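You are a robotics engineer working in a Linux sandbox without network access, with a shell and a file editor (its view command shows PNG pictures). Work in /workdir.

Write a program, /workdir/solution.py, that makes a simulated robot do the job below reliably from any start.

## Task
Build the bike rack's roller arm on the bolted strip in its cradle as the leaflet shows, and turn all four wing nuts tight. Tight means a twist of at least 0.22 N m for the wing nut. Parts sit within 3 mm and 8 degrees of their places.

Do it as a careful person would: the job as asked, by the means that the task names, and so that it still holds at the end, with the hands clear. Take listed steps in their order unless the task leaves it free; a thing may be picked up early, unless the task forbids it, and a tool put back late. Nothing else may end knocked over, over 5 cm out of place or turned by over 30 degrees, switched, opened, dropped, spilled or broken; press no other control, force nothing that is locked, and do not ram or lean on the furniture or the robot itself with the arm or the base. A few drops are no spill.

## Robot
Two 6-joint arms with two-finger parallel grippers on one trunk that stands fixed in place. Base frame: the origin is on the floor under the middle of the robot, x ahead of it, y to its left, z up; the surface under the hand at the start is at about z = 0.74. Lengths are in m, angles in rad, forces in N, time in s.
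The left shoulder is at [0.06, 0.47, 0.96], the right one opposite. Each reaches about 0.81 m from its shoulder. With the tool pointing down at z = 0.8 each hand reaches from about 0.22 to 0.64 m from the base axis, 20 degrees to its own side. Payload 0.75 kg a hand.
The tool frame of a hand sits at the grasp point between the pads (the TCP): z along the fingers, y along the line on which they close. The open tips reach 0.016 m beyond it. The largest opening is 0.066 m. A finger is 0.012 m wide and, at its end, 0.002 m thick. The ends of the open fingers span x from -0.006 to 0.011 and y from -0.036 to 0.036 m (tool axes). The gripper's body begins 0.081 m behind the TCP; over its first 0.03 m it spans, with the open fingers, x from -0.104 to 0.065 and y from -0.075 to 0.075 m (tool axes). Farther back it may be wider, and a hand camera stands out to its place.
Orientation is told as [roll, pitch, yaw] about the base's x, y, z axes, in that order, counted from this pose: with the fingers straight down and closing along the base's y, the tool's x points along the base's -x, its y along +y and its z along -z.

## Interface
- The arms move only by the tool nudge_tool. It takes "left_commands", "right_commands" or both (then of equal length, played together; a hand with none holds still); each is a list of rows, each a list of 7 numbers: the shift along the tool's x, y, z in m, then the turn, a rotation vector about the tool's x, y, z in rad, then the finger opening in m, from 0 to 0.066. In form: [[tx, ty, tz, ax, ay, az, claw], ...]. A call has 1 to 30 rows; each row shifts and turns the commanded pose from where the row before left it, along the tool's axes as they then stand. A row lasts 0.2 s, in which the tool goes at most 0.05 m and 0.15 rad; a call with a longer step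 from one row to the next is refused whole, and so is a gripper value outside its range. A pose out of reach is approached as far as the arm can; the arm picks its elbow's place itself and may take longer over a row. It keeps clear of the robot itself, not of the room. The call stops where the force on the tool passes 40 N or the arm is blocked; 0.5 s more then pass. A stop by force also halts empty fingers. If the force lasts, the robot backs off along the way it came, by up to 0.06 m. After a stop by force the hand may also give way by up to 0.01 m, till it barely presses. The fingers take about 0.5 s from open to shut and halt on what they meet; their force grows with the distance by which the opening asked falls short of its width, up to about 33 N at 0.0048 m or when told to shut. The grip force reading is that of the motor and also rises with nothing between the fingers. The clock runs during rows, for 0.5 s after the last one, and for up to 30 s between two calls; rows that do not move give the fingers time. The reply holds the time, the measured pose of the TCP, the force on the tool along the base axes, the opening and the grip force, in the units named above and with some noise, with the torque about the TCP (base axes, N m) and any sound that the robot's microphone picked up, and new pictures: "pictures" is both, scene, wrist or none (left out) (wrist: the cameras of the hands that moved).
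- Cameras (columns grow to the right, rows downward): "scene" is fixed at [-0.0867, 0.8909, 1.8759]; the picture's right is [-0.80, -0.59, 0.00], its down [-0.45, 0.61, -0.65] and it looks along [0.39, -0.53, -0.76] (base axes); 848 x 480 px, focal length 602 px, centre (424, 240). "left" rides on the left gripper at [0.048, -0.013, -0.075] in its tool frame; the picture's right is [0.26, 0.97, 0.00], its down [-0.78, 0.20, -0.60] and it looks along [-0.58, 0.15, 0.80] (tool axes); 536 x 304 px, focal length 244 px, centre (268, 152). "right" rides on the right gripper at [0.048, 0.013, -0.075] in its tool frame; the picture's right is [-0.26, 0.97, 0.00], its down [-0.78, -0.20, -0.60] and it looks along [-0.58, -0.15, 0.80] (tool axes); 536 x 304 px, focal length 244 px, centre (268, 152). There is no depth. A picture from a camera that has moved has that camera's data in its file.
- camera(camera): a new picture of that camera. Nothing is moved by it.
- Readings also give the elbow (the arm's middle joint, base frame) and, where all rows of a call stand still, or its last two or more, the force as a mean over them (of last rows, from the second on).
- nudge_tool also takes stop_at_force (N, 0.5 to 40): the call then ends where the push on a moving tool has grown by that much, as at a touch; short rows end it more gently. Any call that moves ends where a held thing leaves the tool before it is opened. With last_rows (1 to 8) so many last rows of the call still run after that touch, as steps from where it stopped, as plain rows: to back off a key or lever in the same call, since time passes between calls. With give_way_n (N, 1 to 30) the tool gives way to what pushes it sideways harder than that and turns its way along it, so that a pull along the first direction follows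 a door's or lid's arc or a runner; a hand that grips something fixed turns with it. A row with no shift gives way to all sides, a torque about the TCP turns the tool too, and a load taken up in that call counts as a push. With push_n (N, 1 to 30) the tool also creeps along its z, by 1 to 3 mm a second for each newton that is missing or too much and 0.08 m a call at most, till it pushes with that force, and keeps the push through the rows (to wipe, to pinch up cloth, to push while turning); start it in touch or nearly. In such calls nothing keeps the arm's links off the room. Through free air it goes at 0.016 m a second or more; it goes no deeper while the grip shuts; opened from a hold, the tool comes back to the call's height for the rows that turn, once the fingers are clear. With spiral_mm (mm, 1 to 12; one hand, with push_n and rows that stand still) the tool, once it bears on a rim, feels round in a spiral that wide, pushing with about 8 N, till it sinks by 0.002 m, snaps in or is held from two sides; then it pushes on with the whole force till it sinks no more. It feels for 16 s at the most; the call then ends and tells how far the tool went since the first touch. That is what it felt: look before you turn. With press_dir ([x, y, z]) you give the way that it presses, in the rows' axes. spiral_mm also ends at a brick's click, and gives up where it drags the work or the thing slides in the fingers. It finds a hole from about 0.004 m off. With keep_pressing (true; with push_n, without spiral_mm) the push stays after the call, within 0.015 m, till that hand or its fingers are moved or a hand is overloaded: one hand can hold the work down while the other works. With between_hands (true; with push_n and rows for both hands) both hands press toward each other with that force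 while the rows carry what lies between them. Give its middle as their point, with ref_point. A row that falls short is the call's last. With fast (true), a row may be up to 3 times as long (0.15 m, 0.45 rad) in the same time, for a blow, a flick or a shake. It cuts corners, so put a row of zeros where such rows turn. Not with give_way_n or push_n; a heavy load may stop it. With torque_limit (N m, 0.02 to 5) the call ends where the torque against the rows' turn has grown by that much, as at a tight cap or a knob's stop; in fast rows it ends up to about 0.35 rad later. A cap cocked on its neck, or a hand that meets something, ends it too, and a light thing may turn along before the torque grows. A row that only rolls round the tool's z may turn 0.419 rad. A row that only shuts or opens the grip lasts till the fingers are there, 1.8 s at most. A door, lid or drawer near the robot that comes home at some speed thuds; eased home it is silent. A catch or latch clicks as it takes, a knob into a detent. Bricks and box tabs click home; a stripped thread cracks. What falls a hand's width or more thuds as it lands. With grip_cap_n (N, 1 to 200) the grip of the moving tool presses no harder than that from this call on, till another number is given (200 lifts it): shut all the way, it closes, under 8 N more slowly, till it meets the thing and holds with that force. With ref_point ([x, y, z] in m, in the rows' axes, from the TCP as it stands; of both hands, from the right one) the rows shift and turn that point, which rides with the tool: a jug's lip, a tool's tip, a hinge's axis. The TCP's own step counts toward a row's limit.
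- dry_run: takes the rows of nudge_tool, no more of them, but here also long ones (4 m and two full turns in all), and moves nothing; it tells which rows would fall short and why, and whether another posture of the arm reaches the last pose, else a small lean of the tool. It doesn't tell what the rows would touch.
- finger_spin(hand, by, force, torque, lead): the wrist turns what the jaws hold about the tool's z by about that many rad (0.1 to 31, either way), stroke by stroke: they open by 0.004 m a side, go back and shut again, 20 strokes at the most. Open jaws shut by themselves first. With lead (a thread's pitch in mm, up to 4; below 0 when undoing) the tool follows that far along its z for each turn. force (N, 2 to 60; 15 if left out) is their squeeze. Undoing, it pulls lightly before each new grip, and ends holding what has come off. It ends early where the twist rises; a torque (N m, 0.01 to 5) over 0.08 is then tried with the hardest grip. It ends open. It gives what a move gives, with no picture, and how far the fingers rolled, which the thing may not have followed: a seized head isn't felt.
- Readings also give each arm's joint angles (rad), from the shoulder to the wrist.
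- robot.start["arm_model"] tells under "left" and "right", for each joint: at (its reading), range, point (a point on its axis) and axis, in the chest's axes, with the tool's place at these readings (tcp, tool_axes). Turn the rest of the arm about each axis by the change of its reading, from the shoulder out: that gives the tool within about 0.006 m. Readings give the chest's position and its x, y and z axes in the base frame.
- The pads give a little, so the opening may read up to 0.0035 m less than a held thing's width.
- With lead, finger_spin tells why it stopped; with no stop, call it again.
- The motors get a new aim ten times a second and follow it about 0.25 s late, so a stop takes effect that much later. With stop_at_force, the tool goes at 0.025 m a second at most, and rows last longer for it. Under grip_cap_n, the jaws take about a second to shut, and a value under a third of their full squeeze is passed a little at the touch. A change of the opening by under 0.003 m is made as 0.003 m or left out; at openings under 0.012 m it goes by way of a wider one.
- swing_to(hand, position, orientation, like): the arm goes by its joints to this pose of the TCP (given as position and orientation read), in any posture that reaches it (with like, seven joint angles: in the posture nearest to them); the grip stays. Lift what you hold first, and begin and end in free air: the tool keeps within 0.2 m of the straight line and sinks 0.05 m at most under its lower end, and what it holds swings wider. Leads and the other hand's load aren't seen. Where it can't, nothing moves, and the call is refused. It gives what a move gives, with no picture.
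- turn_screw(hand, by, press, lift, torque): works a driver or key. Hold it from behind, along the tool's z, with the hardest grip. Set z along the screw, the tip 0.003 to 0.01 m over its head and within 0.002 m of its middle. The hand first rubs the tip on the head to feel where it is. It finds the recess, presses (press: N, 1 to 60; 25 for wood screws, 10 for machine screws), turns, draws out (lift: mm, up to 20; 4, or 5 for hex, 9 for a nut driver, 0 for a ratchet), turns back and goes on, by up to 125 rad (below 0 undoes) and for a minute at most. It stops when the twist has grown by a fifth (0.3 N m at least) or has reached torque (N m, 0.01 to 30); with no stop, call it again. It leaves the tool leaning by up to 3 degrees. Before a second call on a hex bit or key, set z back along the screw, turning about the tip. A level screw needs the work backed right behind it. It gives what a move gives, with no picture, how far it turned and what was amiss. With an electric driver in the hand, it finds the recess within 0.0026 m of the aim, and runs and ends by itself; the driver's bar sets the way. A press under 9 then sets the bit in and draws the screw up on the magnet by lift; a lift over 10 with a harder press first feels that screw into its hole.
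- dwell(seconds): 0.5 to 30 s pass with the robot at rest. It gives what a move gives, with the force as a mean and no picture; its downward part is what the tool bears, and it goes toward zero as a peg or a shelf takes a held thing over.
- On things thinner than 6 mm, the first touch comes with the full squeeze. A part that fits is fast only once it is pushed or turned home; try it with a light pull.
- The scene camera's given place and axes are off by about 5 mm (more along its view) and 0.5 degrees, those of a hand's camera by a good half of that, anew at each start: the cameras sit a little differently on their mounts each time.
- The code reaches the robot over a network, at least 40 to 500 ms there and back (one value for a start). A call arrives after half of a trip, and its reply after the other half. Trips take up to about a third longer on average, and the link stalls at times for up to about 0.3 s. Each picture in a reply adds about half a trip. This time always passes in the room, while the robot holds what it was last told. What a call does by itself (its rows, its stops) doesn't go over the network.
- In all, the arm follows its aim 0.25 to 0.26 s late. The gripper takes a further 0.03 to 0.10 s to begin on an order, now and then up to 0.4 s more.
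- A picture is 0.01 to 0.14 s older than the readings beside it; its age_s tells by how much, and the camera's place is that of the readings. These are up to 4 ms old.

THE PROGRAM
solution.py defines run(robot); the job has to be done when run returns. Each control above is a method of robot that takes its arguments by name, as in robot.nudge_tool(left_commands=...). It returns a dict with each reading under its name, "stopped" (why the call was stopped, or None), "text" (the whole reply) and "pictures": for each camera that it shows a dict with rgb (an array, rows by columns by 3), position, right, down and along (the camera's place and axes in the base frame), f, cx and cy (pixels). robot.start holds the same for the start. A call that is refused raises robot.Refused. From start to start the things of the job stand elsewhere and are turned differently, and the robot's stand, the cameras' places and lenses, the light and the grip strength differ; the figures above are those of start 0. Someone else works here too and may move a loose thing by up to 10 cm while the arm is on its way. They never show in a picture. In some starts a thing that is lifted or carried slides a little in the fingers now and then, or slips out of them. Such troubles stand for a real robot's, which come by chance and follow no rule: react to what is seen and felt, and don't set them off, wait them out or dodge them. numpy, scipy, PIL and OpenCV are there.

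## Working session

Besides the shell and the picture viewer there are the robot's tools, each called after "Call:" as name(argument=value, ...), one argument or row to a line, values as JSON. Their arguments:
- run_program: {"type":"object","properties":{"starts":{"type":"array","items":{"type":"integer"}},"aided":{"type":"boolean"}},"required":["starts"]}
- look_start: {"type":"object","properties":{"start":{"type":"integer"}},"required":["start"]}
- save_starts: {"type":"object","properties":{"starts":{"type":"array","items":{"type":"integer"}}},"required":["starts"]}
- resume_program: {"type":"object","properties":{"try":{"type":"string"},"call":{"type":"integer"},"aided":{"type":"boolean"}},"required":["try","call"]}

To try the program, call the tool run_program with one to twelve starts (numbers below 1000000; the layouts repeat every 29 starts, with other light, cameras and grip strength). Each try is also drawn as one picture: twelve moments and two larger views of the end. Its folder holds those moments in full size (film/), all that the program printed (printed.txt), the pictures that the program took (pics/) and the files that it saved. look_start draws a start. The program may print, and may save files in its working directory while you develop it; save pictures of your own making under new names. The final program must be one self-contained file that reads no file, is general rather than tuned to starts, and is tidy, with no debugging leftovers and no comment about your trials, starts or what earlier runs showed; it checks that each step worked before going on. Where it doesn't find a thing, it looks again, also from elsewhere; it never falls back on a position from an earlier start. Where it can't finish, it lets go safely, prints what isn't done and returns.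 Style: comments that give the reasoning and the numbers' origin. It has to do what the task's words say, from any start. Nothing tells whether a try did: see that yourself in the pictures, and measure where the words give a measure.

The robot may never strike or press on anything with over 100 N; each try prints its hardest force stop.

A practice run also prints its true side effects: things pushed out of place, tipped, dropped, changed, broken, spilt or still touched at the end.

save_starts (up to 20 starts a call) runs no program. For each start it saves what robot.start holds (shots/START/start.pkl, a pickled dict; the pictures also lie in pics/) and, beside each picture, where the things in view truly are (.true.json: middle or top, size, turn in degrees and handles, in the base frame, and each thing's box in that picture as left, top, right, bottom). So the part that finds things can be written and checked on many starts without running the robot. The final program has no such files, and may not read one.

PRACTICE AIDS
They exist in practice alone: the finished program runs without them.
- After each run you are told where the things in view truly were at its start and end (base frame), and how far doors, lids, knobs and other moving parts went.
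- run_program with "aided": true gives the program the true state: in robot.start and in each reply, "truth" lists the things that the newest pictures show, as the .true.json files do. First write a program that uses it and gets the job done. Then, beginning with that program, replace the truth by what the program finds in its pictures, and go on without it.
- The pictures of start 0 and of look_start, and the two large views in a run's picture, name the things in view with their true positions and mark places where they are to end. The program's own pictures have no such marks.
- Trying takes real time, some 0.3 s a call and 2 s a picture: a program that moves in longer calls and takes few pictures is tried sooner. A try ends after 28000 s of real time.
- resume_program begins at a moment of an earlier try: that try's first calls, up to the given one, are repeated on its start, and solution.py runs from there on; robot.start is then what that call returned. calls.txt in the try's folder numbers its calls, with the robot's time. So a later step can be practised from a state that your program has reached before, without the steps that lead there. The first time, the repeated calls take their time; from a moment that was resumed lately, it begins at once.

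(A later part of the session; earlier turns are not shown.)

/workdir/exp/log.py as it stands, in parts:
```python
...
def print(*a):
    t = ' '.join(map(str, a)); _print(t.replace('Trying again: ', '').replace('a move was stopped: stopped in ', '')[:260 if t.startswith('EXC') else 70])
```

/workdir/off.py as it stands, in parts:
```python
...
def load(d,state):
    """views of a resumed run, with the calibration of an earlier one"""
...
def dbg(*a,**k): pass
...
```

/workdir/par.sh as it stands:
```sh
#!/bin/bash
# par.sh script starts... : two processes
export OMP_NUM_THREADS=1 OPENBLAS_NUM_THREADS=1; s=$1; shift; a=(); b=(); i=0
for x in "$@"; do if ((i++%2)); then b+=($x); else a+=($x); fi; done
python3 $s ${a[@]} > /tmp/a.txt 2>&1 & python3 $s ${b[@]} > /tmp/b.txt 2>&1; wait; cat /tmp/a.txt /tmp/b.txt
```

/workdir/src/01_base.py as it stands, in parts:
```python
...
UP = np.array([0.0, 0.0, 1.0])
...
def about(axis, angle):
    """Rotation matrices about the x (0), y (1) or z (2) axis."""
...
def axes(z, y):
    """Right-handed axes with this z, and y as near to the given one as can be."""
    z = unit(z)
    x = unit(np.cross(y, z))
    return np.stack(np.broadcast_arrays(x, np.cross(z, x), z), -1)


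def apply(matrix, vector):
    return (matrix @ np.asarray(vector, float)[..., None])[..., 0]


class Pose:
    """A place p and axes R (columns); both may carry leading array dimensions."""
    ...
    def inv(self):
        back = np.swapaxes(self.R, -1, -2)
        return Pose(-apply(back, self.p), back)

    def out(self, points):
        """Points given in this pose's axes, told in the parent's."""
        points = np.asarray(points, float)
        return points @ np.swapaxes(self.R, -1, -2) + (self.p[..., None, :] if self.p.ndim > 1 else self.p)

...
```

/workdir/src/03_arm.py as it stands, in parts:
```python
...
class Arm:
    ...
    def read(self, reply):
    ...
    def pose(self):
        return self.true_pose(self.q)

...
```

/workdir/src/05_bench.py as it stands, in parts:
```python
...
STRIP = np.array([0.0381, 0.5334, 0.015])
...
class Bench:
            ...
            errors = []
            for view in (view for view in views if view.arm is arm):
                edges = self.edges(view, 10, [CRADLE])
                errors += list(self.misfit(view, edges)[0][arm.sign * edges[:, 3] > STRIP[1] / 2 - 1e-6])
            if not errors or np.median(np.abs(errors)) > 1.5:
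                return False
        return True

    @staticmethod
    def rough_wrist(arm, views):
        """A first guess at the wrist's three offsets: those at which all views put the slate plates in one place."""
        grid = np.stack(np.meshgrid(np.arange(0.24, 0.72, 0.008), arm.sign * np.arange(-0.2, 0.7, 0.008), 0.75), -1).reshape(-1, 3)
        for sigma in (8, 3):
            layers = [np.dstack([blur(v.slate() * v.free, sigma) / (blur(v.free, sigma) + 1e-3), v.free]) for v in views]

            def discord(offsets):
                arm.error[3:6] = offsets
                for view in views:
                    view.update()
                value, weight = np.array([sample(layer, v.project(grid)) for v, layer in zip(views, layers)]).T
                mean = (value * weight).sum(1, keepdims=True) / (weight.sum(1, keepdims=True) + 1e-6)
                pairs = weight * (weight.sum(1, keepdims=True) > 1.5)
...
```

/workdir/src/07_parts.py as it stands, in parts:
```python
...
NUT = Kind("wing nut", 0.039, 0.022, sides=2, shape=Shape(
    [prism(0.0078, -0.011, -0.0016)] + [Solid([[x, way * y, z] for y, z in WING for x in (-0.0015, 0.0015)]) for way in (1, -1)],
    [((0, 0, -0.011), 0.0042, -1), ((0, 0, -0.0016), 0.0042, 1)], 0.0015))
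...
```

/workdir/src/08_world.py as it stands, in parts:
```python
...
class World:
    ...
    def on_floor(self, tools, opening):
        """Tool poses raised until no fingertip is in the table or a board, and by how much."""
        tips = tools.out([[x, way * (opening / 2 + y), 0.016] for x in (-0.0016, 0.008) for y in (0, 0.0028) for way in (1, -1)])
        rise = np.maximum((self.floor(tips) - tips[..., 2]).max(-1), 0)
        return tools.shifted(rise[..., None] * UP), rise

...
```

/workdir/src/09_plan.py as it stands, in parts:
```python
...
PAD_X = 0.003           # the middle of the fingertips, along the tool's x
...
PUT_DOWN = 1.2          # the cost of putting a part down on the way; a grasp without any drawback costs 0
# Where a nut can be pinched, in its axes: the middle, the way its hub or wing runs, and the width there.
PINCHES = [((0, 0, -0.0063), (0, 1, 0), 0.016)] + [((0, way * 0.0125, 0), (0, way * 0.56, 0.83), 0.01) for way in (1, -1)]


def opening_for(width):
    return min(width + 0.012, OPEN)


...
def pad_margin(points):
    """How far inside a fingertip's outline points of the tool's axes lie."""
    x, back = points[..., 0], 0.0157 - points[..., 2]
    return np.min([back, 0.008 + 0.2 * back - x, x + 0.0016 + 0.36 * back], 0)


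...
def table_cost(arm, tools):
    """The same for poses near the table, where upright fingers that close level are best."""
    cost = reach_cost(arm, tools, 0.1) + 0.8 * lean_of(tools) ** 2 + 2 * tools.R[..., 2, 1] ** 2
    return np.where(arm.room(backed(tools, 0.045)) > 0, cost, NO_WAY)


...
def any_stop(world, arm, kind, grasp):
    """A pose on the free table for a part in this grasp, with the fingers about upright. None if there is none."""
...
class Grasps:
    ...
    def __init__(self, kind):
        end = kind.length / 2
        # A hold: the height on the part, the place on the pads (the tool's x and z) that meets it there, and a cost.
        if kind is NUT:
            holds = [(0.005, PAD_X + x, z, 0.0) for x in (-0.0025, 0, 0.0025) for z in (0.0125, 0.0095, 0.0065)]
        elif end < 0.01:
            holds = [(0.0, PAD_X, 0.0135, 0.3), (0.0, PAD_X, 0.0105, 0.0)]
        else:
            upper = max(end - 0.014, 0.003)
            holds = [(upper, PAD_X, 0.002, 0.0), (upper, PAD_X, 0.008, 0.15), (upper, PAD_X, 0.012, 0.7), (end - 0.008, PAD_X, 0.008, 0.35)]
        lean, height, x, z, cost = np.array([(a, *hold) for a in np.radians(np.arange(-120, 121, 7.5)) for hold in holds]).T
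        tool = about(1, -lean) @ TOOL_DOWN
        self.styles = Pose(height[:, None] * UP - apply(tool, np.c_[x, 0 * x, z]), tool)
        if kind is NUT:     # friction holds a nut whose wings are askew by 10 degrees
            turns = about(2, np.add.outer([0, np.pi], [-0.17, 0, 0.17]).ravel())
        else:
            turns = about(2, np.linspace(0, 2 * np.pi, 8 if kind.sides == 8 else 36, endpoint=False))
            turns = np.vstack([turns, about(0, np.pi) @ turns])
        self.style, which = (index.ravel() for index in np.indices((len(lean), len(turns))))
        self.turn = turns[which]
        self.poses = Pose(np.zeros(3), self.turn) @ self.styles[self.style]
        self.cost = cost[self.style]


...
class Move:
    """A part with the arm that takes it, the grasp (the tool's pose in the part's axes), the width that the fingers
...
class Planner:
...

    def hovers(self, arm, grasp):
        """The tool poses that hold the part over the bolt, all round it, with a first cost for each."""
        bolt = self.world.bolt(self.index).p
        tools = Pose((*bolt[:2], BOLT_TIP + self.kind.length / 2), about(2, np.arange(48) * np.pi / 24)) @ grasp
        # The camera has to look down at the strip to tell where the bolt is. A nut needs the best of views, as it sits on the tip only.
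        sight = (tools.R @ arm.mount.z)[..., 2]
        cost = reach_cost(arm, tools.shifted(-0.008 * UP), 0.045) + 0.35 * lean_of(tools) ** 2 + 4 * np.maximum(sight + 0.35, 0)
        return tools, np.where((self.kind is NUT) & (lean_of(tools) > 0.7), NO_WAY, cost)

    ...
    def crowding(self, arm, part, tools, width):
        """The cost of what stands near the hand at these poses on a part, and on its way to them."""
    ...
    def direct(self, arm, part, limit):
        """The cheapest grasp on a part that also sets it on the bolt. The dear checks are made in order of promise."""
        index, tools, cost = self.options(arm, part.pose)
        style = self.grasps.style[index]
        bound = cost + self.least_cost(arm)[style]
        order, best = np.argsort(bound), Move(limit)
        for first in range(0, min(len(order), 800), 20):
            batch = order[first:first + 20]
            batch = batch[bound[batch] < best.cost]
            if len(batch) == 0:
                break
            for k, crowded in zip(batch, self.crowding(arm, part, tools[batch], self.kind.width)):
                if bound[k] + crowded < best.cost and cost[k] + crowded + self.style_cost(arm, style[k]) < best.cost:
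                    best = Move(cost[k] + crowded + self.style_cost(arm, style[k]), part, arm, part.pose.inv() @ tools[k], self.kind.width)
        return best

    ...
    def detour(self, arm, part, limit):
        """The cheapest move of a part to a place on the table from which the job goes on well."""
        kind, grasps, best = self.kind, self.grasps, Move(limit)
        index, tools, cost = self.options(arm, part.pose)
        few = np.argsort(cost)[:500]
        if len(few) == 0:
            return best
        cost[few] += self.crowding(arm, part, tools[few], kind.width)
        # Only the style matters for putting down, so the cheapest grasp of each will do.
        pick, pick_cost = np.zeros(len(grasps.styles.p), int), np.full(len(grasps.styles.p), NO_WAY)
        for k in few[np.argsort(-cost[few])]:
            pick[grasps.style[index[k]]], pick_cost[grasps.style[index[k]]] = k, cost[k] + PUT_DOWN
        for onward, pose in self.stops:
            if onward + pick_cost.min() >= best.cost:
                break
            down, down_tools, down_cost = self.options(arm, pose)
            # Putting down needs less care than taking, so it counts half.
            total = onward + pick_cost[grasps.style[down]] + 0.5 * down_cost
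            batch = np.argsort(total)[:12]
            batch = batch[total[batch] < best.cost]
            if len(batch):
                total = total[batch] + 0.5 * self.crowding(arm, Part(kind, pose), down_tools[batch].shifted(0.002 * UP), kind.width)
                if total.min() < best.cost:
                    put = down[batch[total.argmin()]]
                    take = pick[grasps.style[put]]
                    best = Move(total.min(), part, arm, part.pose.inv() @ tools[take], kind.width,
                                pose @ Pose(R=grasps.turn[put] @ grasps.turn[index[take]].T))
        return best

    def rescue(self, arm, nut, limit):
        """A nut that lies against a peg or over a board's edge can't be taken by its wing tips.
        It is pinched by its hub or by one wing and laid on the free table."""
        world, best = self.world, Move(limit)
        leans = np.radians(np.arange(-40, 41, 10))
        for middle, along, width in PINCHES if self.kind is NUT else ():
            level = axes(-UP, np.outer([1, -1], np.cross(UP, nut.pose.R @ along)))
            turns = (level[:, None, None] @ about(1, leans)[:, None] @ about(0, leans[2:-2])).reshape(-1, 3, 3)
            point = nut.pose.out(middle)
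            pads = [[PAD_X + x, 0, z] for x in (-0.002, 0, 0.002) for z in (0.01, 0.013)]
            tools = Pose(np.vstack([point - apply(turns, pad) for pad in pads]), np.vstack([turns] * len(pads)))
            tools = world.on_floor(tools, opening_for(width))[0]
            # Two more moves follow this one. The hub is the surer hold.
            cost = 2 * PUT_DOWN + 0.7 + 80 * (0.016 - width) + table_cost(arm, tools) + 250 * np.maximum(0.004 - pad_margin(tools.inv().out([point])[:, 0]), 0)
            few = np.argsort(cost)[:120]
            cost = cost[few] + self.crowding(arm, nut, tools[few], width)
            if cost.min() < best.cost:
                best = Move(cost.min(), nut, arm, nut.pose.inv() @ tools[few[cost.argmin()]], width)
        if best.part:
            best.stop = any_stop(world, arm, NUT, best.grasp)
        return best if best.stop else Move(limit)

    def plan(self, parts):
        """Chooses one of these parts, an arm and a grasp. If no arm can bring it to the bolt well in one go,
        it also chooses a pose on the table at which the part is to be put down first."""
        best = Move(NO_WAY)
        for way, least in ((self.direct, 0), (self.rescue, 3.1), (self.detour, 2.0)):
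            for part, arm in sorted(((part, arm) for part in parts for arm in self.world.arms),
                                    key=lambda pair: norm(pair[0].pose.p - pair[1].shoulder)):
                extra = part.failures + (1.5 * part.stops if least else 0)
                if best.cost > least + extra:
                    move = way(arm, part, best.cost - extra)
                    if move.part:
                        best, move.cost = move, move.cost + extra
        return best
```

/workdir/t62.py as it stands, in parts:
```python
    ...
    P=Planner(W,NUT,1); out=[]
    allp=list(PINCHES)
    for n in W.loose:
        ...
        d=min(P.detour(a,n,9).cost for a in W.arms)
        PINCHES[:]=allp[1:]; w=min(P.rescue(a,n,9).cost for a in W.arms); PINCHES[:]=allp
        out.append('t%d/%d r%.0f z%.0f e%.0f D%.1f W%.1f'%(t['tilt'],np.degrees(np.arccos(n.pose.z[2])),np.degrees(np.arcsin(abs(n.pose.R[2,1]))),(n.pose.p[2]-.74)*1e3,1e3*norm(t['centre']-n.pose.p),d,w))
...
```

```bash
cd /workdir && cat > t68.py <<'E'
from off import *
import sys,collections
for d in sorted(sum([glob.glob('runs/%s*'%a) for a in sys.argv[1:]],[])):
    D,S=pickle.load(open(d+'/dbg.pkl','rb')); line=''
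    for c,t,a,k in D:
        if t=='move': line+=' %s%d%s'%(a[0][:2],a[1],a[2][0])+('v' if k['stop'] else '')
        if t=='strip plan': line+=' STRIP'
        if t=='pressed': line+='+' if k['depth']>(.0045 if a[0]=='wing nut' else .0055) else '-'
        if t=='trouble': line+='!%d'%c
    print(d[5:],line)
E
python3 t68.py 024 025 026 | cut -c1-330
```

```text
024_start2  wa0l+ wa3r+ sh2l-+ ro0l+ ro3r+ pu2r+ wa0l+ wa3r+ sh2r+ lo1l+ STRIP+ wi0l wi0lv wi0l+ wi3r-+!755!794 wi1rv!821 wi1rv wi1rv wi1rv wi1rv wi1lv wi1lv wi1rv!926 wi1rv wi1l---+!1047!1062!1098!1102
024_start3  wa0l+ wa3r+ sh2r+ ro0l+ ro3r+ pu2r+ wa0l+ wa3r+ sh2l-+ lo1l+ STRIP
024_start4  wa0l+ wa3r+ sh2l+ ro0l+ ro3r+ pu2r+ wa0l+ wa3r+ sh2r-+ lo1l+ STRIP
025_start2  wa0l+ wa3r+ sh2l+ ro0l+ ro3r+ pu2r+ wa0l+ wa3r+ sh2r-+ lo1l+ STRIP-+ wi0l+ wi3r+ wi1rv wi1r-+ wi2lv wi2lv!953 wi2lv wi2r-+
025_start3  wa0l-+ wa3r+ sh2r+ ro0l+ ro3r+ pu2r+ wa0l-+ wa3r+ sh2l-+ lo1l-+ STRIP+ wi0l wi0l+!523 wi0lv wi0l+++++++!677 wi0rv wi0lv!726 wi0rv wi0lv!764 wi0rv!777 wi0rv!791 wi0rv!806 wi0lv wi0rv wi0rv!854 wi0rv wi0l!889 wi0lv!903 wi0rv wi0rv wi0rv!949 wi0rv wi0rv!972 wi0rv!983 wi0rv!995
025_start4  wa0l+-++ wa3r+ sh2l------!239 sh2l------!333 sh2r+ ro0l+ ro3r-+ pu2r!467 pu2r+ wa0l++ wa3r+ sh2l+ lo1l+ STRIP------!743!746!747!748!749
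025_start6  wa0l+ wa3r+ sh2r!141 sh2r!157 sh2lv sh2r+ ro0l+ ro3r+ pu2r+ wa0l+ wa3r+ sh2r+ lo1l lo1l+ STRIP+ wi0lv wi0l+!535 wi0l+!575 wi0rv wi0rv wi0l++!656 wi3lv wi3r-++ wi1rv wi1rv wi1rv wi1rv wi1r+!1231!1235 wi2r
026_start10  wa0l+ wa3r+ sh2r+ ro0l+ ro3r+ pu2r+ wa0l+ wa3r+ sh2l+ lo1l+ STRIP--!434 STRIP+ wi0rv wi0lv wi0rv wi0lv wi0rv wi0lv wi0l+ wi3rv wi3lv wi3rv wi3rv wi3r+ wi1lv wi1l+ wi2lv wi2lv wi2lv wi2lv wi2lv wi2lv wi2lv wi2lv wi2lv wi2lv wi2lv wi2lv wi2lv wi2lv!1617 wi2lv wi2lv wi2lv wi2lv wi2lv wi2lv
026_start11  wa0l+ wa3r+ sh2r+ ro0l+ ro3r+ pu2r+ wa0l+ wa3r+ sh2lv sh2r+ lo1l-+ STRIP+ wi0rv wi0l++ wi3lv wi3lv wi3r+ wi1lv wi1lv wi1rv wi1rv wi1rv wi1r+ wi2rv
026_start3  wa0l+ wa3r+ sh2r+ ro0l+ ro3r+ pu2r+ wa0l+ wa3r+ sh2l+ lo1l+ STRIP+ wi0l wi0l-+ wi3lv wi3lv wi3lv!624 wi3rv wi3rv wi3r wi3lv wi3lv wi3lv wi3r+ wi1rv wi1rv wi1rv wi1l---+!1070!1072!1099 wi2rv wi2r+
026_start4  wa0l+ wa3r+ sh2l+ ro0l+ ro3r+ pu2r+ wa0l+ wa3r+ sh2r+ lo1l+ STRIP+ wi0l-+ wi3lv wi3r wi3r+ wi1rv wi1rv wi1lv wi1rv wi1lv wi1lv wi1lv wi1l-+ wi2lv wi2lv!1176 wi2lv wi2lv!1212 wi2l+
026_start6  wa0l+ wa3r+ sh2r+ ro0l+ ro3r+ pu2r+ wa0l+ wa3r+ sh2lv sh2r sh2r+ lo1l+ STRIP+ wi0lv wi0l+ wi3rv wi3r wi3r+ wi1lv wi1r+ wi2rv!1041 wi2rv wi2rv wi2r-+
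026_start7  wa0l+ wa3r+ sh2l-+ ro0l ro0l+ ro3r+ pu2r+ wa0l+ wa3r+ sh2r+ lo1l+ STRIP+ wi0lv!471 wi0rv wi0lv wi0rv wi0lv!570 wi0rv wi0l+ wi3rv wi3lv wi3lv wi3lv wi3r+ wi1lv wi1lv wi1lv wi1lv wi1lv wi1lv!1171 wi1lv!1189 wi1l+ wi2lv wi2rv wi2rv wi2rv wi2rv wi2r+!1576 wi2lv
026_start8  wa0l-+ wa3r+ sh2r+ ro0l+ ro3r+ pu2r!247 pu2r+ wa0l+ wa3r+ sh2lv sh2r+ lo1l+ STRIP-!481 STRIP!550 STRIP!618 STRIP+ wi0l wi0lv!719 wi0rv wi0l-+ wi3lv wi3r+ wi1lv wi1rv wi1lv wi1r wi1l!1190!1203 wi1rv wi1rv wi1rv wi1rv wi1rv wi1r+ wi2rv
026_start9  wa0l+ wa3r!109 wa3r wa3r!124 wa3r wa3r!139 wa3r wa3r!154 wa3r wa3r wa3r!180 wa3r!192 wa3r wa3r!207 wa3r wa3r wa3r!233 wa3r wa3r!256 wa3r!274 wa3r!299
```

```bash
cd /workdir && python3 - <<'E'
def sub(p,a,b,n=1):
    s=open(p).read(); assert s.count(a)>=1,(p,a); open(p,'w').write(s.replace(a,b) if n==0 else s.replace(a,b,n))
p='src/09_plan.py'
sub(p,'''# Where a nut can be pinched, in its axes: the middle, the way its hub or wing runs, and the width there.
PINCHES = [((0, 0, -0.0063), (0, 1, 0), 0.016)] + [((0, way * 0.0125, 0), (0, way * 0.56, 0.83), 0.01) for way in (1, -1)]
''','''RESCUE = 4.5            # the cost of pinching a nut by one wing, which takes two more moves
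WING_WIDTH = 0.01
''')
sub(p,'''        if kind is NUT:     # friction holds a nut whose wings are askew by 10 degrees
            turns = about(2, np.add.outer([0, np.pi], [-0.17, 0, 0.17]).ravel())''','''        if kind is NUT:     # lying on one wing, a nut is askew by 18 degrees; friction holds it so
            turns = about(2, np.add.outer([0, np.pi], [-0.3, -0.15, 0, 0.15, 0.3]).ravel())''')
a=open(p).read(); i=a.index('    def rescue('); j=a.index('    def plan(')
a=a[:i]+'''    def rescue(self, arm, nut, limit):
        """A nut that lies against a peg or a board's edge can't be taken by its wing tips. It is pinched across
        one wing and laid on the free table. (Its hub is no good for that: a finger would wedge between the wings.)"""
        world, best = self.world, Move(limit)
        leans = np.radians(np.arange(-40, 41, 10))
        for way in (1, -1) if self.kind is NUT else ():
            point, along = nut.pose.out((0, way * 0.0133, 0.0012)), nut.pose.R @ (0, way * 0.56, 0.83)
            level = axes(-UP, np.outer([1, -1], np.cross(UP, along)))
            turns = (level[:, None, None] @ about(1, leans)[:, None] @ about(0, leans[2:-2])).reshape(-1, 3, 3)
            pads = [[PAD_X + x, 0, z] for x in (-0.002, 0, 0.002) for z in (0.01, 0.013)]
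            tools = Pose(np.vstack([point - apply(turns, pad) for pad in pads]), np.vstack([turns] * len(pads)))
            tools = world.on_floor(tools, opening_for(WING_WIDTH))[0]
            cost = RESCUE + table_cost(arm, tools) + 250 * np.maximum(0.004 - pad_margin(tools.inv().out([point])[:, 0]), 0)
            few = np.argsort(cost)[:120]
            cost = cost[few] + self.crowding(arm, nut, tools[few], WING_WIDTH) + self.doubt(nut, len(few))
            if cost.min() < best.cost:
                best = Move(cost.min(), nut, arm, nut.pose.inv() @ tools[few[cost.argmin()]], WING_WIDTH)
        if best.part:
            best.stop = any_stop(world, arm, NUT, best.grasp)
        return best if best.stop else Move(limit)

'''+a[j:]
open(p,'w').write(a)
sub(p,'((self.direct, 0), (self.rescue, 3.1), (self.detour, 2.0))','((self.direct, 0), (self.detour, PUT_DOWN), (self.rescue, RESCUE))')
sub(p,'''    def hovers(self''','''    @staticmethod
    def doubt(part, count):
        """Random costs for so many grasps on a part that has been missed before, so that the same one isn't tried for ever."""
        return np.random.default_rng(int(10 * part.failures)).uniform(0, min(int(part.failures), 2), count)

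    def hovers(self''')
sub(p,'''        style = self.grasps.style[index]
''','''        style, cost = self.grasps.style[index], cost + self.doubt(part, len(cost))
''')
sub(p,'''        few = np.argsort(cost)[:500]
''','''        cost += self.doubt(part, len(cost))
        few = np.argsort(cost)[:500]
''')
E
sed -i 's/    allp=list(PINCHES)//; s/PINCHES\[:\]=allp\[1:\]; //; s/; PINCHES\[:\]=allp//' t62.py; time ./par.sh t62.py 0 1 3 7 9 10 11 12 13 17 24 25 | sort -n
```

```text
0 t90/90 r1 z17 e0 D1.9 W4.5 | t90/84 r3 z17 e1 D1.7 W4.5 | t90/90 r18 z8 e1 D9.0 W4.9 | t90/90 r17 z7 e1 D3.0 W4.7
1 t90/90 r1 z17 e1 D3.1 W4.5 | t117/117 r1 z6 e1 D2.4 W4.9 | t0/0 r0 z20 e1 D1.3 W4.5 | t140/142 r0 z7 e3 D9.0 W5.2
3 t90/90 r3 z17 e2 D9.0 W4.5 | t90/90 r1 z17 e1 D1.9 W4.5 | t90/90 r16 z8 e1 D9.0 W4.7 | t90/90 r20 z8 e1 D9.0 W5.3
7 t90/90 r0 z17 e1 D9.0 W4.6 | t90/90 r19 z7 e1 D9.0 W5.1 | t90/90 r2 z17 e1 D2.5 W4.5 | t89/90 r12 z12 e5 D9.0 W4.5
9 t90/90 r20 z7 e1 D9.0 W5.0 | t0/0 r0 z20 e1 D1.3 W4.5 | t90/90 r12 z8 e1 D2.6 W4.5 | t87/83 r20 z9 e5 D2.6 W4.5
10 t90/90 r17 z7 e1 D9.0 W4.7 | t90/90 r17 z16 e2 D3.0 W4.5 | t90/90 r14 z17 e1 D3.6 W4.5 | t135/111 r7 z16 e3 D9.0 W4.8
11 t90/90 r1 z17 e1 D9.0 W4.5 | t90/90 r20 z7 e1 D9.0 W5.0 | t117/116 r2 z15 e2 D2.5 W4.8 | t90/90 r14 z16 e1 D4.2 W4.6
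12 t90/90 r2 z17 e1 D2.3 W4.5 | t90/90 r3 z8 e0 D1.8 W5.0 | t90/90 r17 z8 e2 D9.0 W4.9 | t89/90 r19 z8 e0 D9.0 W5.1
13 t90/90 r0 z17 e1 D9.0 W4.6 | t90/90 r1 z8 e1 D1.7 W4.6 | t90/90 r19 z7 e2 D9.0 W5.6 | t85/79 r19 z18 e12 D9.0 W4.5
17 t90/90 r19 z7 e1 D9.0 W5.0 | t90/90 r3 z17 e1 D9.0 W4.5 | t87/90 r21 z7 e1 D9.0 W4.8 | t90/90 r5 z8 e1 D1.8 W4.7
24 t90/90 r18 z7 e1 D9.0 W4.9 | t78/81 r5 z9 e1 D2.0 W5.3 | t89/90 r18 z8 e1 D9.0 W4.9 | t90/90 r0 z17 e1 D1.9 W4.5
25 t90/90 r0 z17 e0 D2.0 W4.5 | t91/90 r17 z7 e1 D9.0 W4.9 | t78/79 r5 z10 e1 D2.2 W5.1 | t140/143 r1 z9 e2 D9.0 W5.1
real	2m37.200s
user	4m51.313s
sys	0m4.261s
```

```bash
cd /workdir && wc -l src/*.py && cat b.sh && cat src/01_base.py src/02_solid.py src/03_arm.py
```

```text
   122 src/01_base.py
   113 src/02_solid.py
   257 src/03_arm.py
   125 src/04_view.py
   302 src/05_bench.py
   106 src/06_fit.py
    92 src/07_parts.py
   146 src/08_world.py
   275 src/09_plan.py
   213 src/10_find.py
   436 src/11_work.py
   163 src/12_strip.py
   155 src/13_nuts.py
    51 src/14_run.py
  2556 total
#!/bin/bash
cat src/*.py exp/log.py exp/common.py exp/$1.py > solution.py && python3 -m py_compile solution.py && echo built $1
"""Builds the bike rack's roller arm on the bolted strip and tightens its four wing nuts."""
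import functools

import cv2
import numpy as np
from scipy.optimize import least_squares, minimize
from scipy.spatial import ConvexHull
from scipy.spatial.transform import Rotation

UP = np.array([0.0, 0.0, 1.0])
TOOL_DOWN = np.diag([-1.0, 1.0, -1.0])      # the tool's axes at zero roll, pitch and yaw
OPEN = 0.066
EMPTY = 0.0008                              # shut fingers read less than this with nothing between them


class Trouble(Exception):
    """A step did not work; the text says what was seen or felt."""


# ---------------------------------------------------------------- geometry

def norm(v):
    return np.linalg.norm(v, axis=-1)


def unit(v):
    v = np.asarray(v, float)
    return v / (norm(v)[..., None] + 1e-12)


def dot(a, b):
    return (np.asarray(a) * b).sum(-1)


def angle_between(a, b):
    return np.arccos(np.clip(dot(unit(a), unit(b)), -1, 1))


def wrap(angle, period=2 * np.pi):
    return (angle + period / 2) % period - period / 2


def heading(angle):
    """The level unit vector(s) at this angle from the base's x."""
    angle = np.asarray(angle, float)
    return np.stack([np.cos(angle), np.sin(angle), 0 * angle], -1)


def turn(vector):
    """Rotation matrices from rotation vectors."""
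    vector = np.array(vector, float)
    return Rotation.from_rotvec(vector.reshape(-1, 3)).as_matrix().reshape(vector.shape + (3,))


def turn_vector(matrix):
    return Rotation.from_matrix(matrix.reshape(-1, 3, 3)).as_rotvec().reshape(matrix.shape[:-1])


def about(axis, angle):
    """Rotation matrices about the x (0), y (1) or z (2) axis."""
    angle = np.asarray(angle, float)
    i, j = (axis + 1) % 3, (axis + 2) % 3
    m = np.zeros(angle.shape + (3, 3))
    m[..., axis, axis] = 1
    m[..., i, i] = m[..., j, j] = np.cos(angle)
    m[..., j, i] = np.sin(angle)
    m[..., i, j] = -np.sin(angle)
    return m


def axes(z, y):
    """Right-handed axes with this z, and y as near to the given one as can be."""
    z = unit(z)
    x = unit(np.cross(y, z))
    return np.stack(np.broadcast_arrays(x, np.cross(z, x), z), -1)


def apply(matrix, vector):
    return (matrix @ np.asarray(vector, float)[..., None])[..., 0]


class Pose:
    """A place p and axes R (columns); both may carry leading array dimensions."""

    def __init__(self, p=(0.0, 0.0, 0.0), R=np.eye(3)):
        self.p, self.R = np.array(p, float), np.array(R, float)

    def __matmul__(self, other):
        return Pose(self.p + apply(self.R, other.p), self.R @ other.R)

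    def __getitem__(self, index):
        shape = np.broadcast_shapes(self.p.shape[:-1], self.R.shape[:-2])
        return Pose(np.broadcast_to(self.p, shape + (3,))[index], np.broadcast_to(self.R, shape + (3, 3))[index])

    def inv(self):
        back = np.swapaxes(self.R, -1, -2)
        return Pose(-apply(back, self.p), back)

    def out(self, points):
        """Points given in this pose's axes, told in the parent's."""
        points = np.asarray(points, float)
        return points @ np.swapaxes(self.R, -1, -2) + (self.p[..., None, :] if self.p.ndim > 1 else self.p)

    def into(self, points):
        return (np.asarray(points, float) - self.p) @ self.R

    def shifted(self, shift):
        return Pose(self.p + shift, self.R)

    def turned(self, vector, pivot=None):
        """Turned by a rotation vector of the parent's axes about a point (its own place if none)."""
        pivot = self.p if pivot is None else np.asarray(pivot, float)
        matrix = turn(vector)
        return Pose(pivot + apply(matrix, self.p - pivot), matrix @ self.R)

    def toward(self, other, share):
        share = np.asarray(share, float)[..., None]
        return Pose(self.p + share * (other.p - self.p), turn(share * turn_vector(other.R @ self.R.T)) @ self.R)

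    @property
    def z(self):
        return self.R[..., 2]


# ---------------------------------------------------------------- shapes

class Solid:
    """A convex body: its faces' planes (outward normal and offset) and its edges."""

    def __init__(self, corners):
        self.corners = np.array(corners, float)
        hull = ConvexHull(self.corners)
        self.planes, face = np.unique(np.round(hull.equations, 6) + 0.0, axis=0, return_inverse=True)
        face = face.ravel()
        own, skipped = np.nonzero(face[:, None] < face[hull.neighbors])
        self.edges = self.corners[np.c_[hull.simplices[own, (skipped + 1) % 3], hull.simplices[own, (skipped + 2) % 3]]]
        self.edge_normals = self.planes[np.c_[face[own], face[hull.neighbors[own, skipped]]], :3]

    def gap(self, points):
        """The distance of points from the body (a little too small off its edges; below 0 inside)."""
        return (points @ self.planes[:, :3].T + self.planes[:, 3]).max(-1)

    def hides(self, eye, points):
        """Whether the body lies between the eye and each point."""
        start = self.planes[:, :3] @ eye + self.planes[:, 3]
        closing = (eye - points) @ self.planes[:, :3].T
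        share = start / np.where(closing == 0, 1e-12, closing)
        return np.where(closing >= 0, share, 0).max(1) < np.where(closing < 0, share, 1).min(1).clip(None, 1)

    def along_edges(self, spacing):
        """Points along all edges, with each one's edge."""
        counts = np.maximum(np.round(norm(self.edges[:, 1] - self.edges[:, 0]) / spacing), 1).astype(int)
        edge = np.repeat(np.arange(len(counts)), counts)
        share = np.concatenate([(np.arange(n) + 0.5) / n for n in counts])[:, None]
        return self.edges[edge, 0] * (1 - share) + self.edges[edge, 1] * share, edge

    def skin(self, spacing):
        """Points all over the surface."""
        low, high = self.corners.min(0), self.corners.max(0)
        grid = np.stack(np.meshgrid(*[np.linspace(a, b, int((b - a) / spacing) + 2) for a, b in zip(low, high)]), -1).reshape(-1, 3)
        depth = grid @ self.planes[:, :3].T + self.planes[:, 3]
        on_faces = grid - depth.max(1, keepdims=True) * self.planes[depth.argmax(1), :3]
        on_faces = on_faces[(np.abs(depth.max(1)) < spacing / 2) & (self.gap(on_faces) < 1e-5)]
        points = np.vstack([self.corners, self.along_edges(spacing)[0], on_faces])
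        return points[np.unique(np.round(points / (0.7 * spacing)), axis=0, return_index=True)[1]]




def box(x, y, z):
    """A box from its three ranges."""
    return Solid([[a, b, c] for a in x for b in y for c in z])


def prism(radius, foot, top, sides=24, at=(0.0, 0.0)):
    """An upright prism. With many sides it stands for a cylinder; otherwise `radius` is that of its flats."""
    ring = heading((np.arange(sides) + 0.5) * 2 * np.pi / sides) * radius / np.cos(np.pi / sides) ** (1 if sides < 12 else 0.5)
    return Solid(np.vstack([ring + [*at, foot], ring + [*at, top]]))


class Shape:
    """Convex solids, and the mouths of holes (middle, radius, +1 facing up or -1 down), with points on all their edges."""

    def __init__(self, solids, holes=(), spacing=0.002, within=np.inf):
        self.solids, rows = list(solids), []
        for solid, step in zip(solids, np.broadcast_to(spacing, len(solids))):
            points, edge = solid.along_edges(step)
            rows.append(np.dstack([points, unit(solid.edges[edge, 1] - solid.edges[edge, 0]),
                                   solid.edge_normals[edge, 0], solid.edge_normals[edge, 1]]))
        ring = heading(np.arange(16) * np.pi / 8)
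        for middle, radius, facing in holes:
            rows.append(np.dstack([middle + radius * ring, np.cross(UP, ring)] + 2 * [0 * ring + facing * UP]))
        rows = np.vstack(rows)
        self.points, self.along, self.normal_a, self.normal_b = np.moveaxis(rows[norm(rows[..., 0]) < within], -1, 0)
        cosine = dot(self.normal_a, self.normal_b)
        self.hole = cosine > 0.9999
        self.sharp = self.hole | (cosine < 0.5)
        self.corners = np.vstack([solid.corners for solid in self.solids])
        self.radius = norm(self.corners).max()

    def contour(self, eye):
        """The edge points that show from an eye: outlines, and sharp edges between two faces in view."""
        sight = unit(eye - self.points)
        a, b = dot(sight, self.normal_a), dot(sight, self.normal_b)
        shown = np.flatnonzero(((a > 0) != (b > 0)) | (self.sharp & (np.minimum(a, b) > 0.15)))
        if len(self.solids) > 1:
            lifted = self.points[shown] + 0.0002 * (self.normal_a + self.normal_b)[shown]
            shown = shown[~np.any([solid.hides(eye, lifted) for solid in self.solids], 0)]
        return shown


class Body:
    """A shape at a pose."""

    def __init__(self, shape, pose):
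        self.shape, self.pose = shape, pose

    def hides(self, eye, points):
        eye, points = self.pose.into(eye), self.pose.into(points)
        ray = unit(points - eye)
        if len(points) == 0 or norm(np.cross(ray, eye)).min() > self.shape.radius:
            return np.zeros(len(points), bool)
        return np.any([solid.hides(eye, points) for solid in self.shape.solids], 0)

    def gap(self, points, cap):
        """Distances of points from the body, up to a cap."""
        gap = np.full(len(points), float(cap))
        corners = self.pose.out(self.shape.corners)
        near = np.flatnonzero(points[:, 2] < corners[:, 2].max() + cap)
        near = near[((points[near] > corners.min(0) - cap) & (points[near] < corners.max(0) + cap)).all(1)]
        local = self.pose.into(points[near])
        for solid in self.shape.solids if len(near) else ():
            gap[near] = np.minimum(gap[near], solid.gap(local))
        return gap


# ---------------------------------------------------------------- the arms

LINK_TO_TOOL = np.array([[0.0, 0, 1], [0, 1, 0], [-1, 0, 0]])
# Joints: azimuth, shoulder, elbow, forearm roll, wrist pitch, spin. Plans keep inside these limits:
# the arm model's ranges less a margin, the elbow short of straight, the wrist off its singular pose.
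JOINT_LOW = np.array([-2.0, -1.1, 0.52, -2.2, 0.25, -2.85])
JOINT_HIGH = np.array([2.0, 1.17, 2.85, 2.2, 2.1, 2.85])
# A joint stands still until its motor's torque passes its friction. FRICTION (N m) is a little less
# than that torque as the readings show it; the shoulder's grows with the wrist's reach (N m per m,
# sinking and rising). GIVE (rad per N m) is the lag of a joint behind its aim.
FRICTION = np.array([0.2, 0.0, 0.7, 0.06, 0.15, 0.025])
SHOULDER_FRICTION = (2.0, 4.3)
GIVE = np.array([0.004, 0.007, 0.004, 0.02, 0.012, 0.035])
# What the motors' readings don't show, with its expected size: joint offsets (6), sag of shoulder,
# elbow, forearm roll and wrist per metre of lever (4), the shoulder's place (3), and the camera's
# turn (3) and shift (3) on its mount.
ERROR_SIZE = np.array([0.03, 0.03, 0.03, 0.07, 0.07, 0.08, 0.02, 0.02, 0.08, 0.08,
                       0.002, 0.001, 0.005, 0.005, 0.005, 0.005, 0.0022, 0.0018, 0.003])


def joint_room(q):
    return np.minimum(q - JOINT_LOW, JOINT_HIGH - q).min(-1)


class Arm:
    """One arm: its kinematics, its latest readings, and moves to true (calibrated) tool poses."""

    def __init__(self, robot, side):
        self.robot, self.side = robot, side
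        self.sign = 1 if side == "left" else -1
        model = robot.start["arm_model"][side]
        point = np.array(model["point"])
        self.shoulder = point[1] + robot.start["chest position"]
        upper = point[3] - point[1]
        self.upper, self.fore = norm(upper), norm(point[5] - point[3])
        self.hand = norm(model["tcp"] - point[5])
        self.bend = np.arctan2(np.copysign(norm(upper[:2]), upper[0]), upper[2]) - model["at"][1]
        self.error = np.zeros(len(ERROR_SIZE))
        self.opening = OPEN
        self.held = None                # the part in the fingers, with its pose in the tool's axes
        self.read(robot.start)
        self.mount = self.reading.inv() @ camera_pose(robot.start["pictures"][side])

    def chain(self, q):
        """The tool's pose, and each joint's axis and a point on it."""
        azimuth, lift, elbow, roll, pitch, spin = np.moveaxis(q, -1, 0)
        base = about(2, azimuth)
        fore = base @ about(1, lift + elbow - np.pi / 2)
        rolled = fore @ about(0, roll)
        hand = rolled @ about(1, pitch)
        mid = self.shoulder + self.upper * (base @ about(1, lift + self.bend))[..., 2]
        wrist = mid + self.fore * fore[..., 0]
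        tool = Pose(wrist + self.hand * hand[..., 0], hand @ about(0, spin) @ LINK_TO_TOOL)
        top = 0 * mid + self.shoulder
        return (tool, np.stack([base[..., 2], base[..., 1], base[..., 1], fore[..., 0], rolled[..., 1], hand[..., 0]], -2),
                np.stack([top, top, mid, wrist, wrist, wrist], -2))

    def forward(self, q):
        return self.chain(q)[0]

    def inverse(self, pose):
        """Joint angles with the elbow up; a pose out of reach gives a straight elbow."""
        w = pose.p - self.hand * pose.z - self.shoulder
        far, azimuth = norm(w), np.arctan2(w[..., 1], w[..., 0])
        fold = np.arccos(np.clip((far ** 2 - self.upper ** 2 - self.fore ** 2) / (2 * self.upper * self.fore), -1, 1))
        lift = (np.arctan2(norm(w[..., :2]), w[..., 2]) - self.bend
                - np.arctan2(self.fore * np.sin(fold), self.upper + self.fore * np.cos(fold)))
        elbow = fold + self.bend
        fore = about(2, azimuth) @ about(1, lift + elbow - np.pi / 2)
        m = np.swapaxes(fore, -1, -2) @ pose.R @ LINK_TO_TOOL.T
        return np.stack([azimuth, lift, elbow, np.arctan2(m[..., 1, 0], -m[..., 2, 0]),
                         np.arccos(np.clip(m[..., 0, 0], -1, 1)), np.arctan2(m[..., 0, 1], m[..., 0, 2])], -1)

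    def joint_error(self, q, error):
        tool, axis, point = self.chain(q)
        # The weight of the hand acts about 0.12 m behind the TCP.
        lever = dot(np.cross((tool.p - 0.12 * tool.z)[..., None, :] - point, -UP), axis)
        sag = lever[..., 1:5] * error[..., 6:10]
        return error[..., :6] + np.pad(sag, [(0, 0)] * (sag.ndim - 1) + [(1, 1)])

    def true_pose(self, q, error=None):
        """Where the tool really is when the motors read q."""
        error = self.error if error is None else error
        return self.forward(q + self.joint_error(q, error)).shifted(error[..., 10:13])

    def true_mount(self, error=None):
        error = self.error if error is None else error
        return Pose(self.mount.p + error[..., 16:19], self.mount.R @ turn(error[..., 13:16]))

    def motors_for(self, pose):
        q = self.inverse(pose.shifted(-self.error[10:13]))
        return q - self.joint_error(q, self.error)

    def room(self, pose):
        """How far (rad) the nearest joint is inside its limits at this pose; below 0: out of reach."""
        return joint_room(self.inverse(pose) - self.error[:6])

    def read(self, reply):
        get = lambda name: np.array(reply[f"{self.side}_{name}"], float)
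        self.reply = reply
        self.reading = Pose(get("position"), Rotation.from_euler("xyz", get("orientation")).as_matrix() @ TOOL_DOWN)
        self.q = self.inverse(self.reading)
        self.force, self.torque = get("force"), get("wrist_torque")
        self.width, self.squeeze = float(get("width")), float(get("grasp_force"))
        return reply

    @property
    def pose(self):
        return self.true_pose(self.q)

    def motor_torques(self):
        """The torque left in each motor beyond the weight: the force reading belongs to the three
        joints that carry the wrist, the torque reading to the wrist's own."""
        _, axis, point = self.chain(self.q)
        return np.r_[np.cross(axis[:3], point[3] - point[:3]) @ self.force, axis[3:] @ self.torque]

    def aims(self, path):
        """Aims for a path of motor angles: each joint is led by what its friction takes up."""
        held, lead, last, out = self.motor_torques(), np.zeros(6), self.q, []
        for q in path:
            way, friction = np.sign(q - last), FRICTION.copy()
            reach = norm(self.chain(q)[2][3, :2] - self.shoulder[:2])
            friction[1] = reach * SHOULDER_FRICTION[int(way[1] < 0)]
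            moves = np.abs(q - last) > 0.001
            lead = np.where(moves, way * GIVE * np.maximum(friction + way * held, 0), lead)
            last = np.where(moves, q, last)
            out.append(q + lead)
        return self.forward(np.array(out))

    def rows_to(self, aims):
        rows, last = [], self.reading
        for k in range(len(aims.p)):
            step = last.inv() @ aims[k]
            count = int(max(norm(step.p) / 0.048, norm(turn_vector(step.R)) / 0.145)) + 1
            for i in range(count):
                small = Pose().toward(step, i / count).inv() @ Pose().toward(step, (i + 1) / count)
                rows.append([*small.p, *turn_vector(small.R), self.opening])
            last = aims[k]
        return rows

    def still(self, count):
        return [[0.0] * 6 + [self.opening]] * count

    def send(self, rows, **options):
        return play({self: rows}, **options)

    def joint_path(self, start, end):
        dense = self.forward(start + np.linspace(0, 1, 11)[:, None] * (end - start))
        span = max(norm(np.diff(dense.p, axis=0)).max() / 0.04,
                   norm(turn_vector(dense.R[1:] @ np.swapaxes(dense.R[:-1], 1, 2))).max() / 0.13)
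        count = int(10 * span) + 1
        return start + np.arange(1, count + 1)[:, None] / count * (end - start)

    def follow(self, path):
        self.send(self.rows_to(self.aims(path)))

    def swing(self, goal):
        """A move straight in the joints, which never runs into a joint's limit on the way."""
        self.follow(self.joint_path(self.q, self.motors_for(goal)))


def play(rows, may_stop=False, **options):
    """Plays each arm's rows, 30 to a call. A stop is trouble unless it is expected; then it is told."""
    count = max(map(len, rows.values()))
    for k in range(0, count, 30):
        commands = {arm.side + "_commands": np.array(own + arm.still(count - len(own)))[k:k + 30].tolist() for arm, own in rows.items()}
        reply = next(iter(rows)).robot.nudge_tool(**commands, **options)
        for arm in rows:
            arm.read(reply)
        for arm in rows:
            if arm.held and arm.opening == 0 and arm.width < EMPTY:
                raise Trouble(f"the {arm.held.kind.name} has slipped out of the {arm.side} hand")
        if reply["stopped"] and not may_stop:
            raise Trouble(f"a move was stopped: {reply['stopped']}")
        if reply["stopped"]:
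            break
    return reply["stopped"]


class Hands:
    """Fine moves of one hand, or of both with one thing between them. Goals are lists of poses, one for each hand."""

    def __init__(self, *arms):
        self.arms = arms

    @property
    def poses(self):
        return [arm.pose for arm in self.arms]

    def grip(self, opening):
        for arm in self.arms:
            arm.opening = float(opening)
        play({arm: arm.still(1) for arm in self.arms})

    def tied(self, goals, turn_too=False):
        """Two hands on one thing can't change their distance or turn on their own, and must not keep trying to."""
        if len(self.arms) == 1 or self.arms[0].held is None:
            return goals
        (a, b), apart = self.poses, goals[0].p - goals[1].p
        stretch = (norm(apart) - norm(a.p - b.p)) * unit(apart) / 2
        return [Pose(goal.p + way * stretch, goal.R if turn_too else pose.R) for goal, pose, way in zip(goals, (a, b), (-1, 1))]

    def follow(self, paths):
        play({arm: arm.rows_to(arm.aims(arm.motors_for(path))) for arm, path in zip(self.arms, paths)})

    def line(self, goals, step=0.025):
        """A straight move, `step` metres to a row."""
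        pairs = list(zip(self.poses, self.tied(goals, turn_too=True)))
        count = 1 + int(max(max(norm(goal.p - here.p) / step, norm(turn_vector(goal.R @ here.R.T)) / 0.11) for here, goal in pairs))
        self.follow([here.toward(goal, np.arange(1, count + 1) / count) for here, goal in pairs])

    def shift(self, shift, step=0.025):
        self.line([pose.shifted(shift) for pose in self.poses], step)

    def creep(self, goals, ways):
        """Comes up to the goals along `ways` in ever shorter steps, each of which also corrects the error across. It never
        goes back: joints that keep their direction follow within 0.6 mm, whereas one that reverses lags by millimetres."""
        ways = np.broadcast_to(ways, (len(goals), 3))
        for _ in range(5):
            aims = self.tied(goals)
            ahead = dot([aim.p - pose.p for aim, pose in zip(aims, self.poses)], ways).max()
            if ahead < 0.0015:
                break
            self.line([aim.shifted(-way * (0.4 * ahead if ahead > 0.005 else 0)) for aim, way in zip(aims, ways)], 0.008)

    def press(self, distance, starts=None, step=0.002):
        """Sinks in one slow stroke, from the start poses if they are given, and tells how far each hand fell short.
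        The soft arm presses with about 0.6 N for each millimetre of that."""
        starts = self.tied(starts or self.poses)
        drops = np.linspace(0, distance, int(distance / step) + 2)[1:, None] * UP
        self.follow([start.shifted(-drops) for start in starts])
        return np.array([pose.p[2] - start.p[2] + distance for pose, start in zip(self.poses, starts)])

    def touch_down(self):
        """Feels for the table up to 3 mm below. In free air, the joints' friction reads as up to 5 N.
        It then only eases the motors: a step back up would make the hand jump."""
        arm = self.arms[0]
        for _ in range(2):
            if arm.force[2] < 7:
                self.press(0.0015)
        if arm.force[2] > 9:
            arm.send(arm.rows_to(arm.forward(arm.q + 0.4 * GIVE * arm.motor_torques())[None]))

    def lower(self, distance):
        """Sinks in several strokes, until it is there or held up."""
        starts, count = self.poses, int(distance / 0.016) + 1
        for k in range(count):
            short = self.press(distance / count, [start.shifted(-k * distance / count * UP) for start in starts], 0.006)
            if short.max() > 0.005:
                break
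        return short + (count - 1 - k) * distance / count


def camera_pose(picture):
    return Pose(picture["position"], axes(picture["along"], picture["down"]))
```

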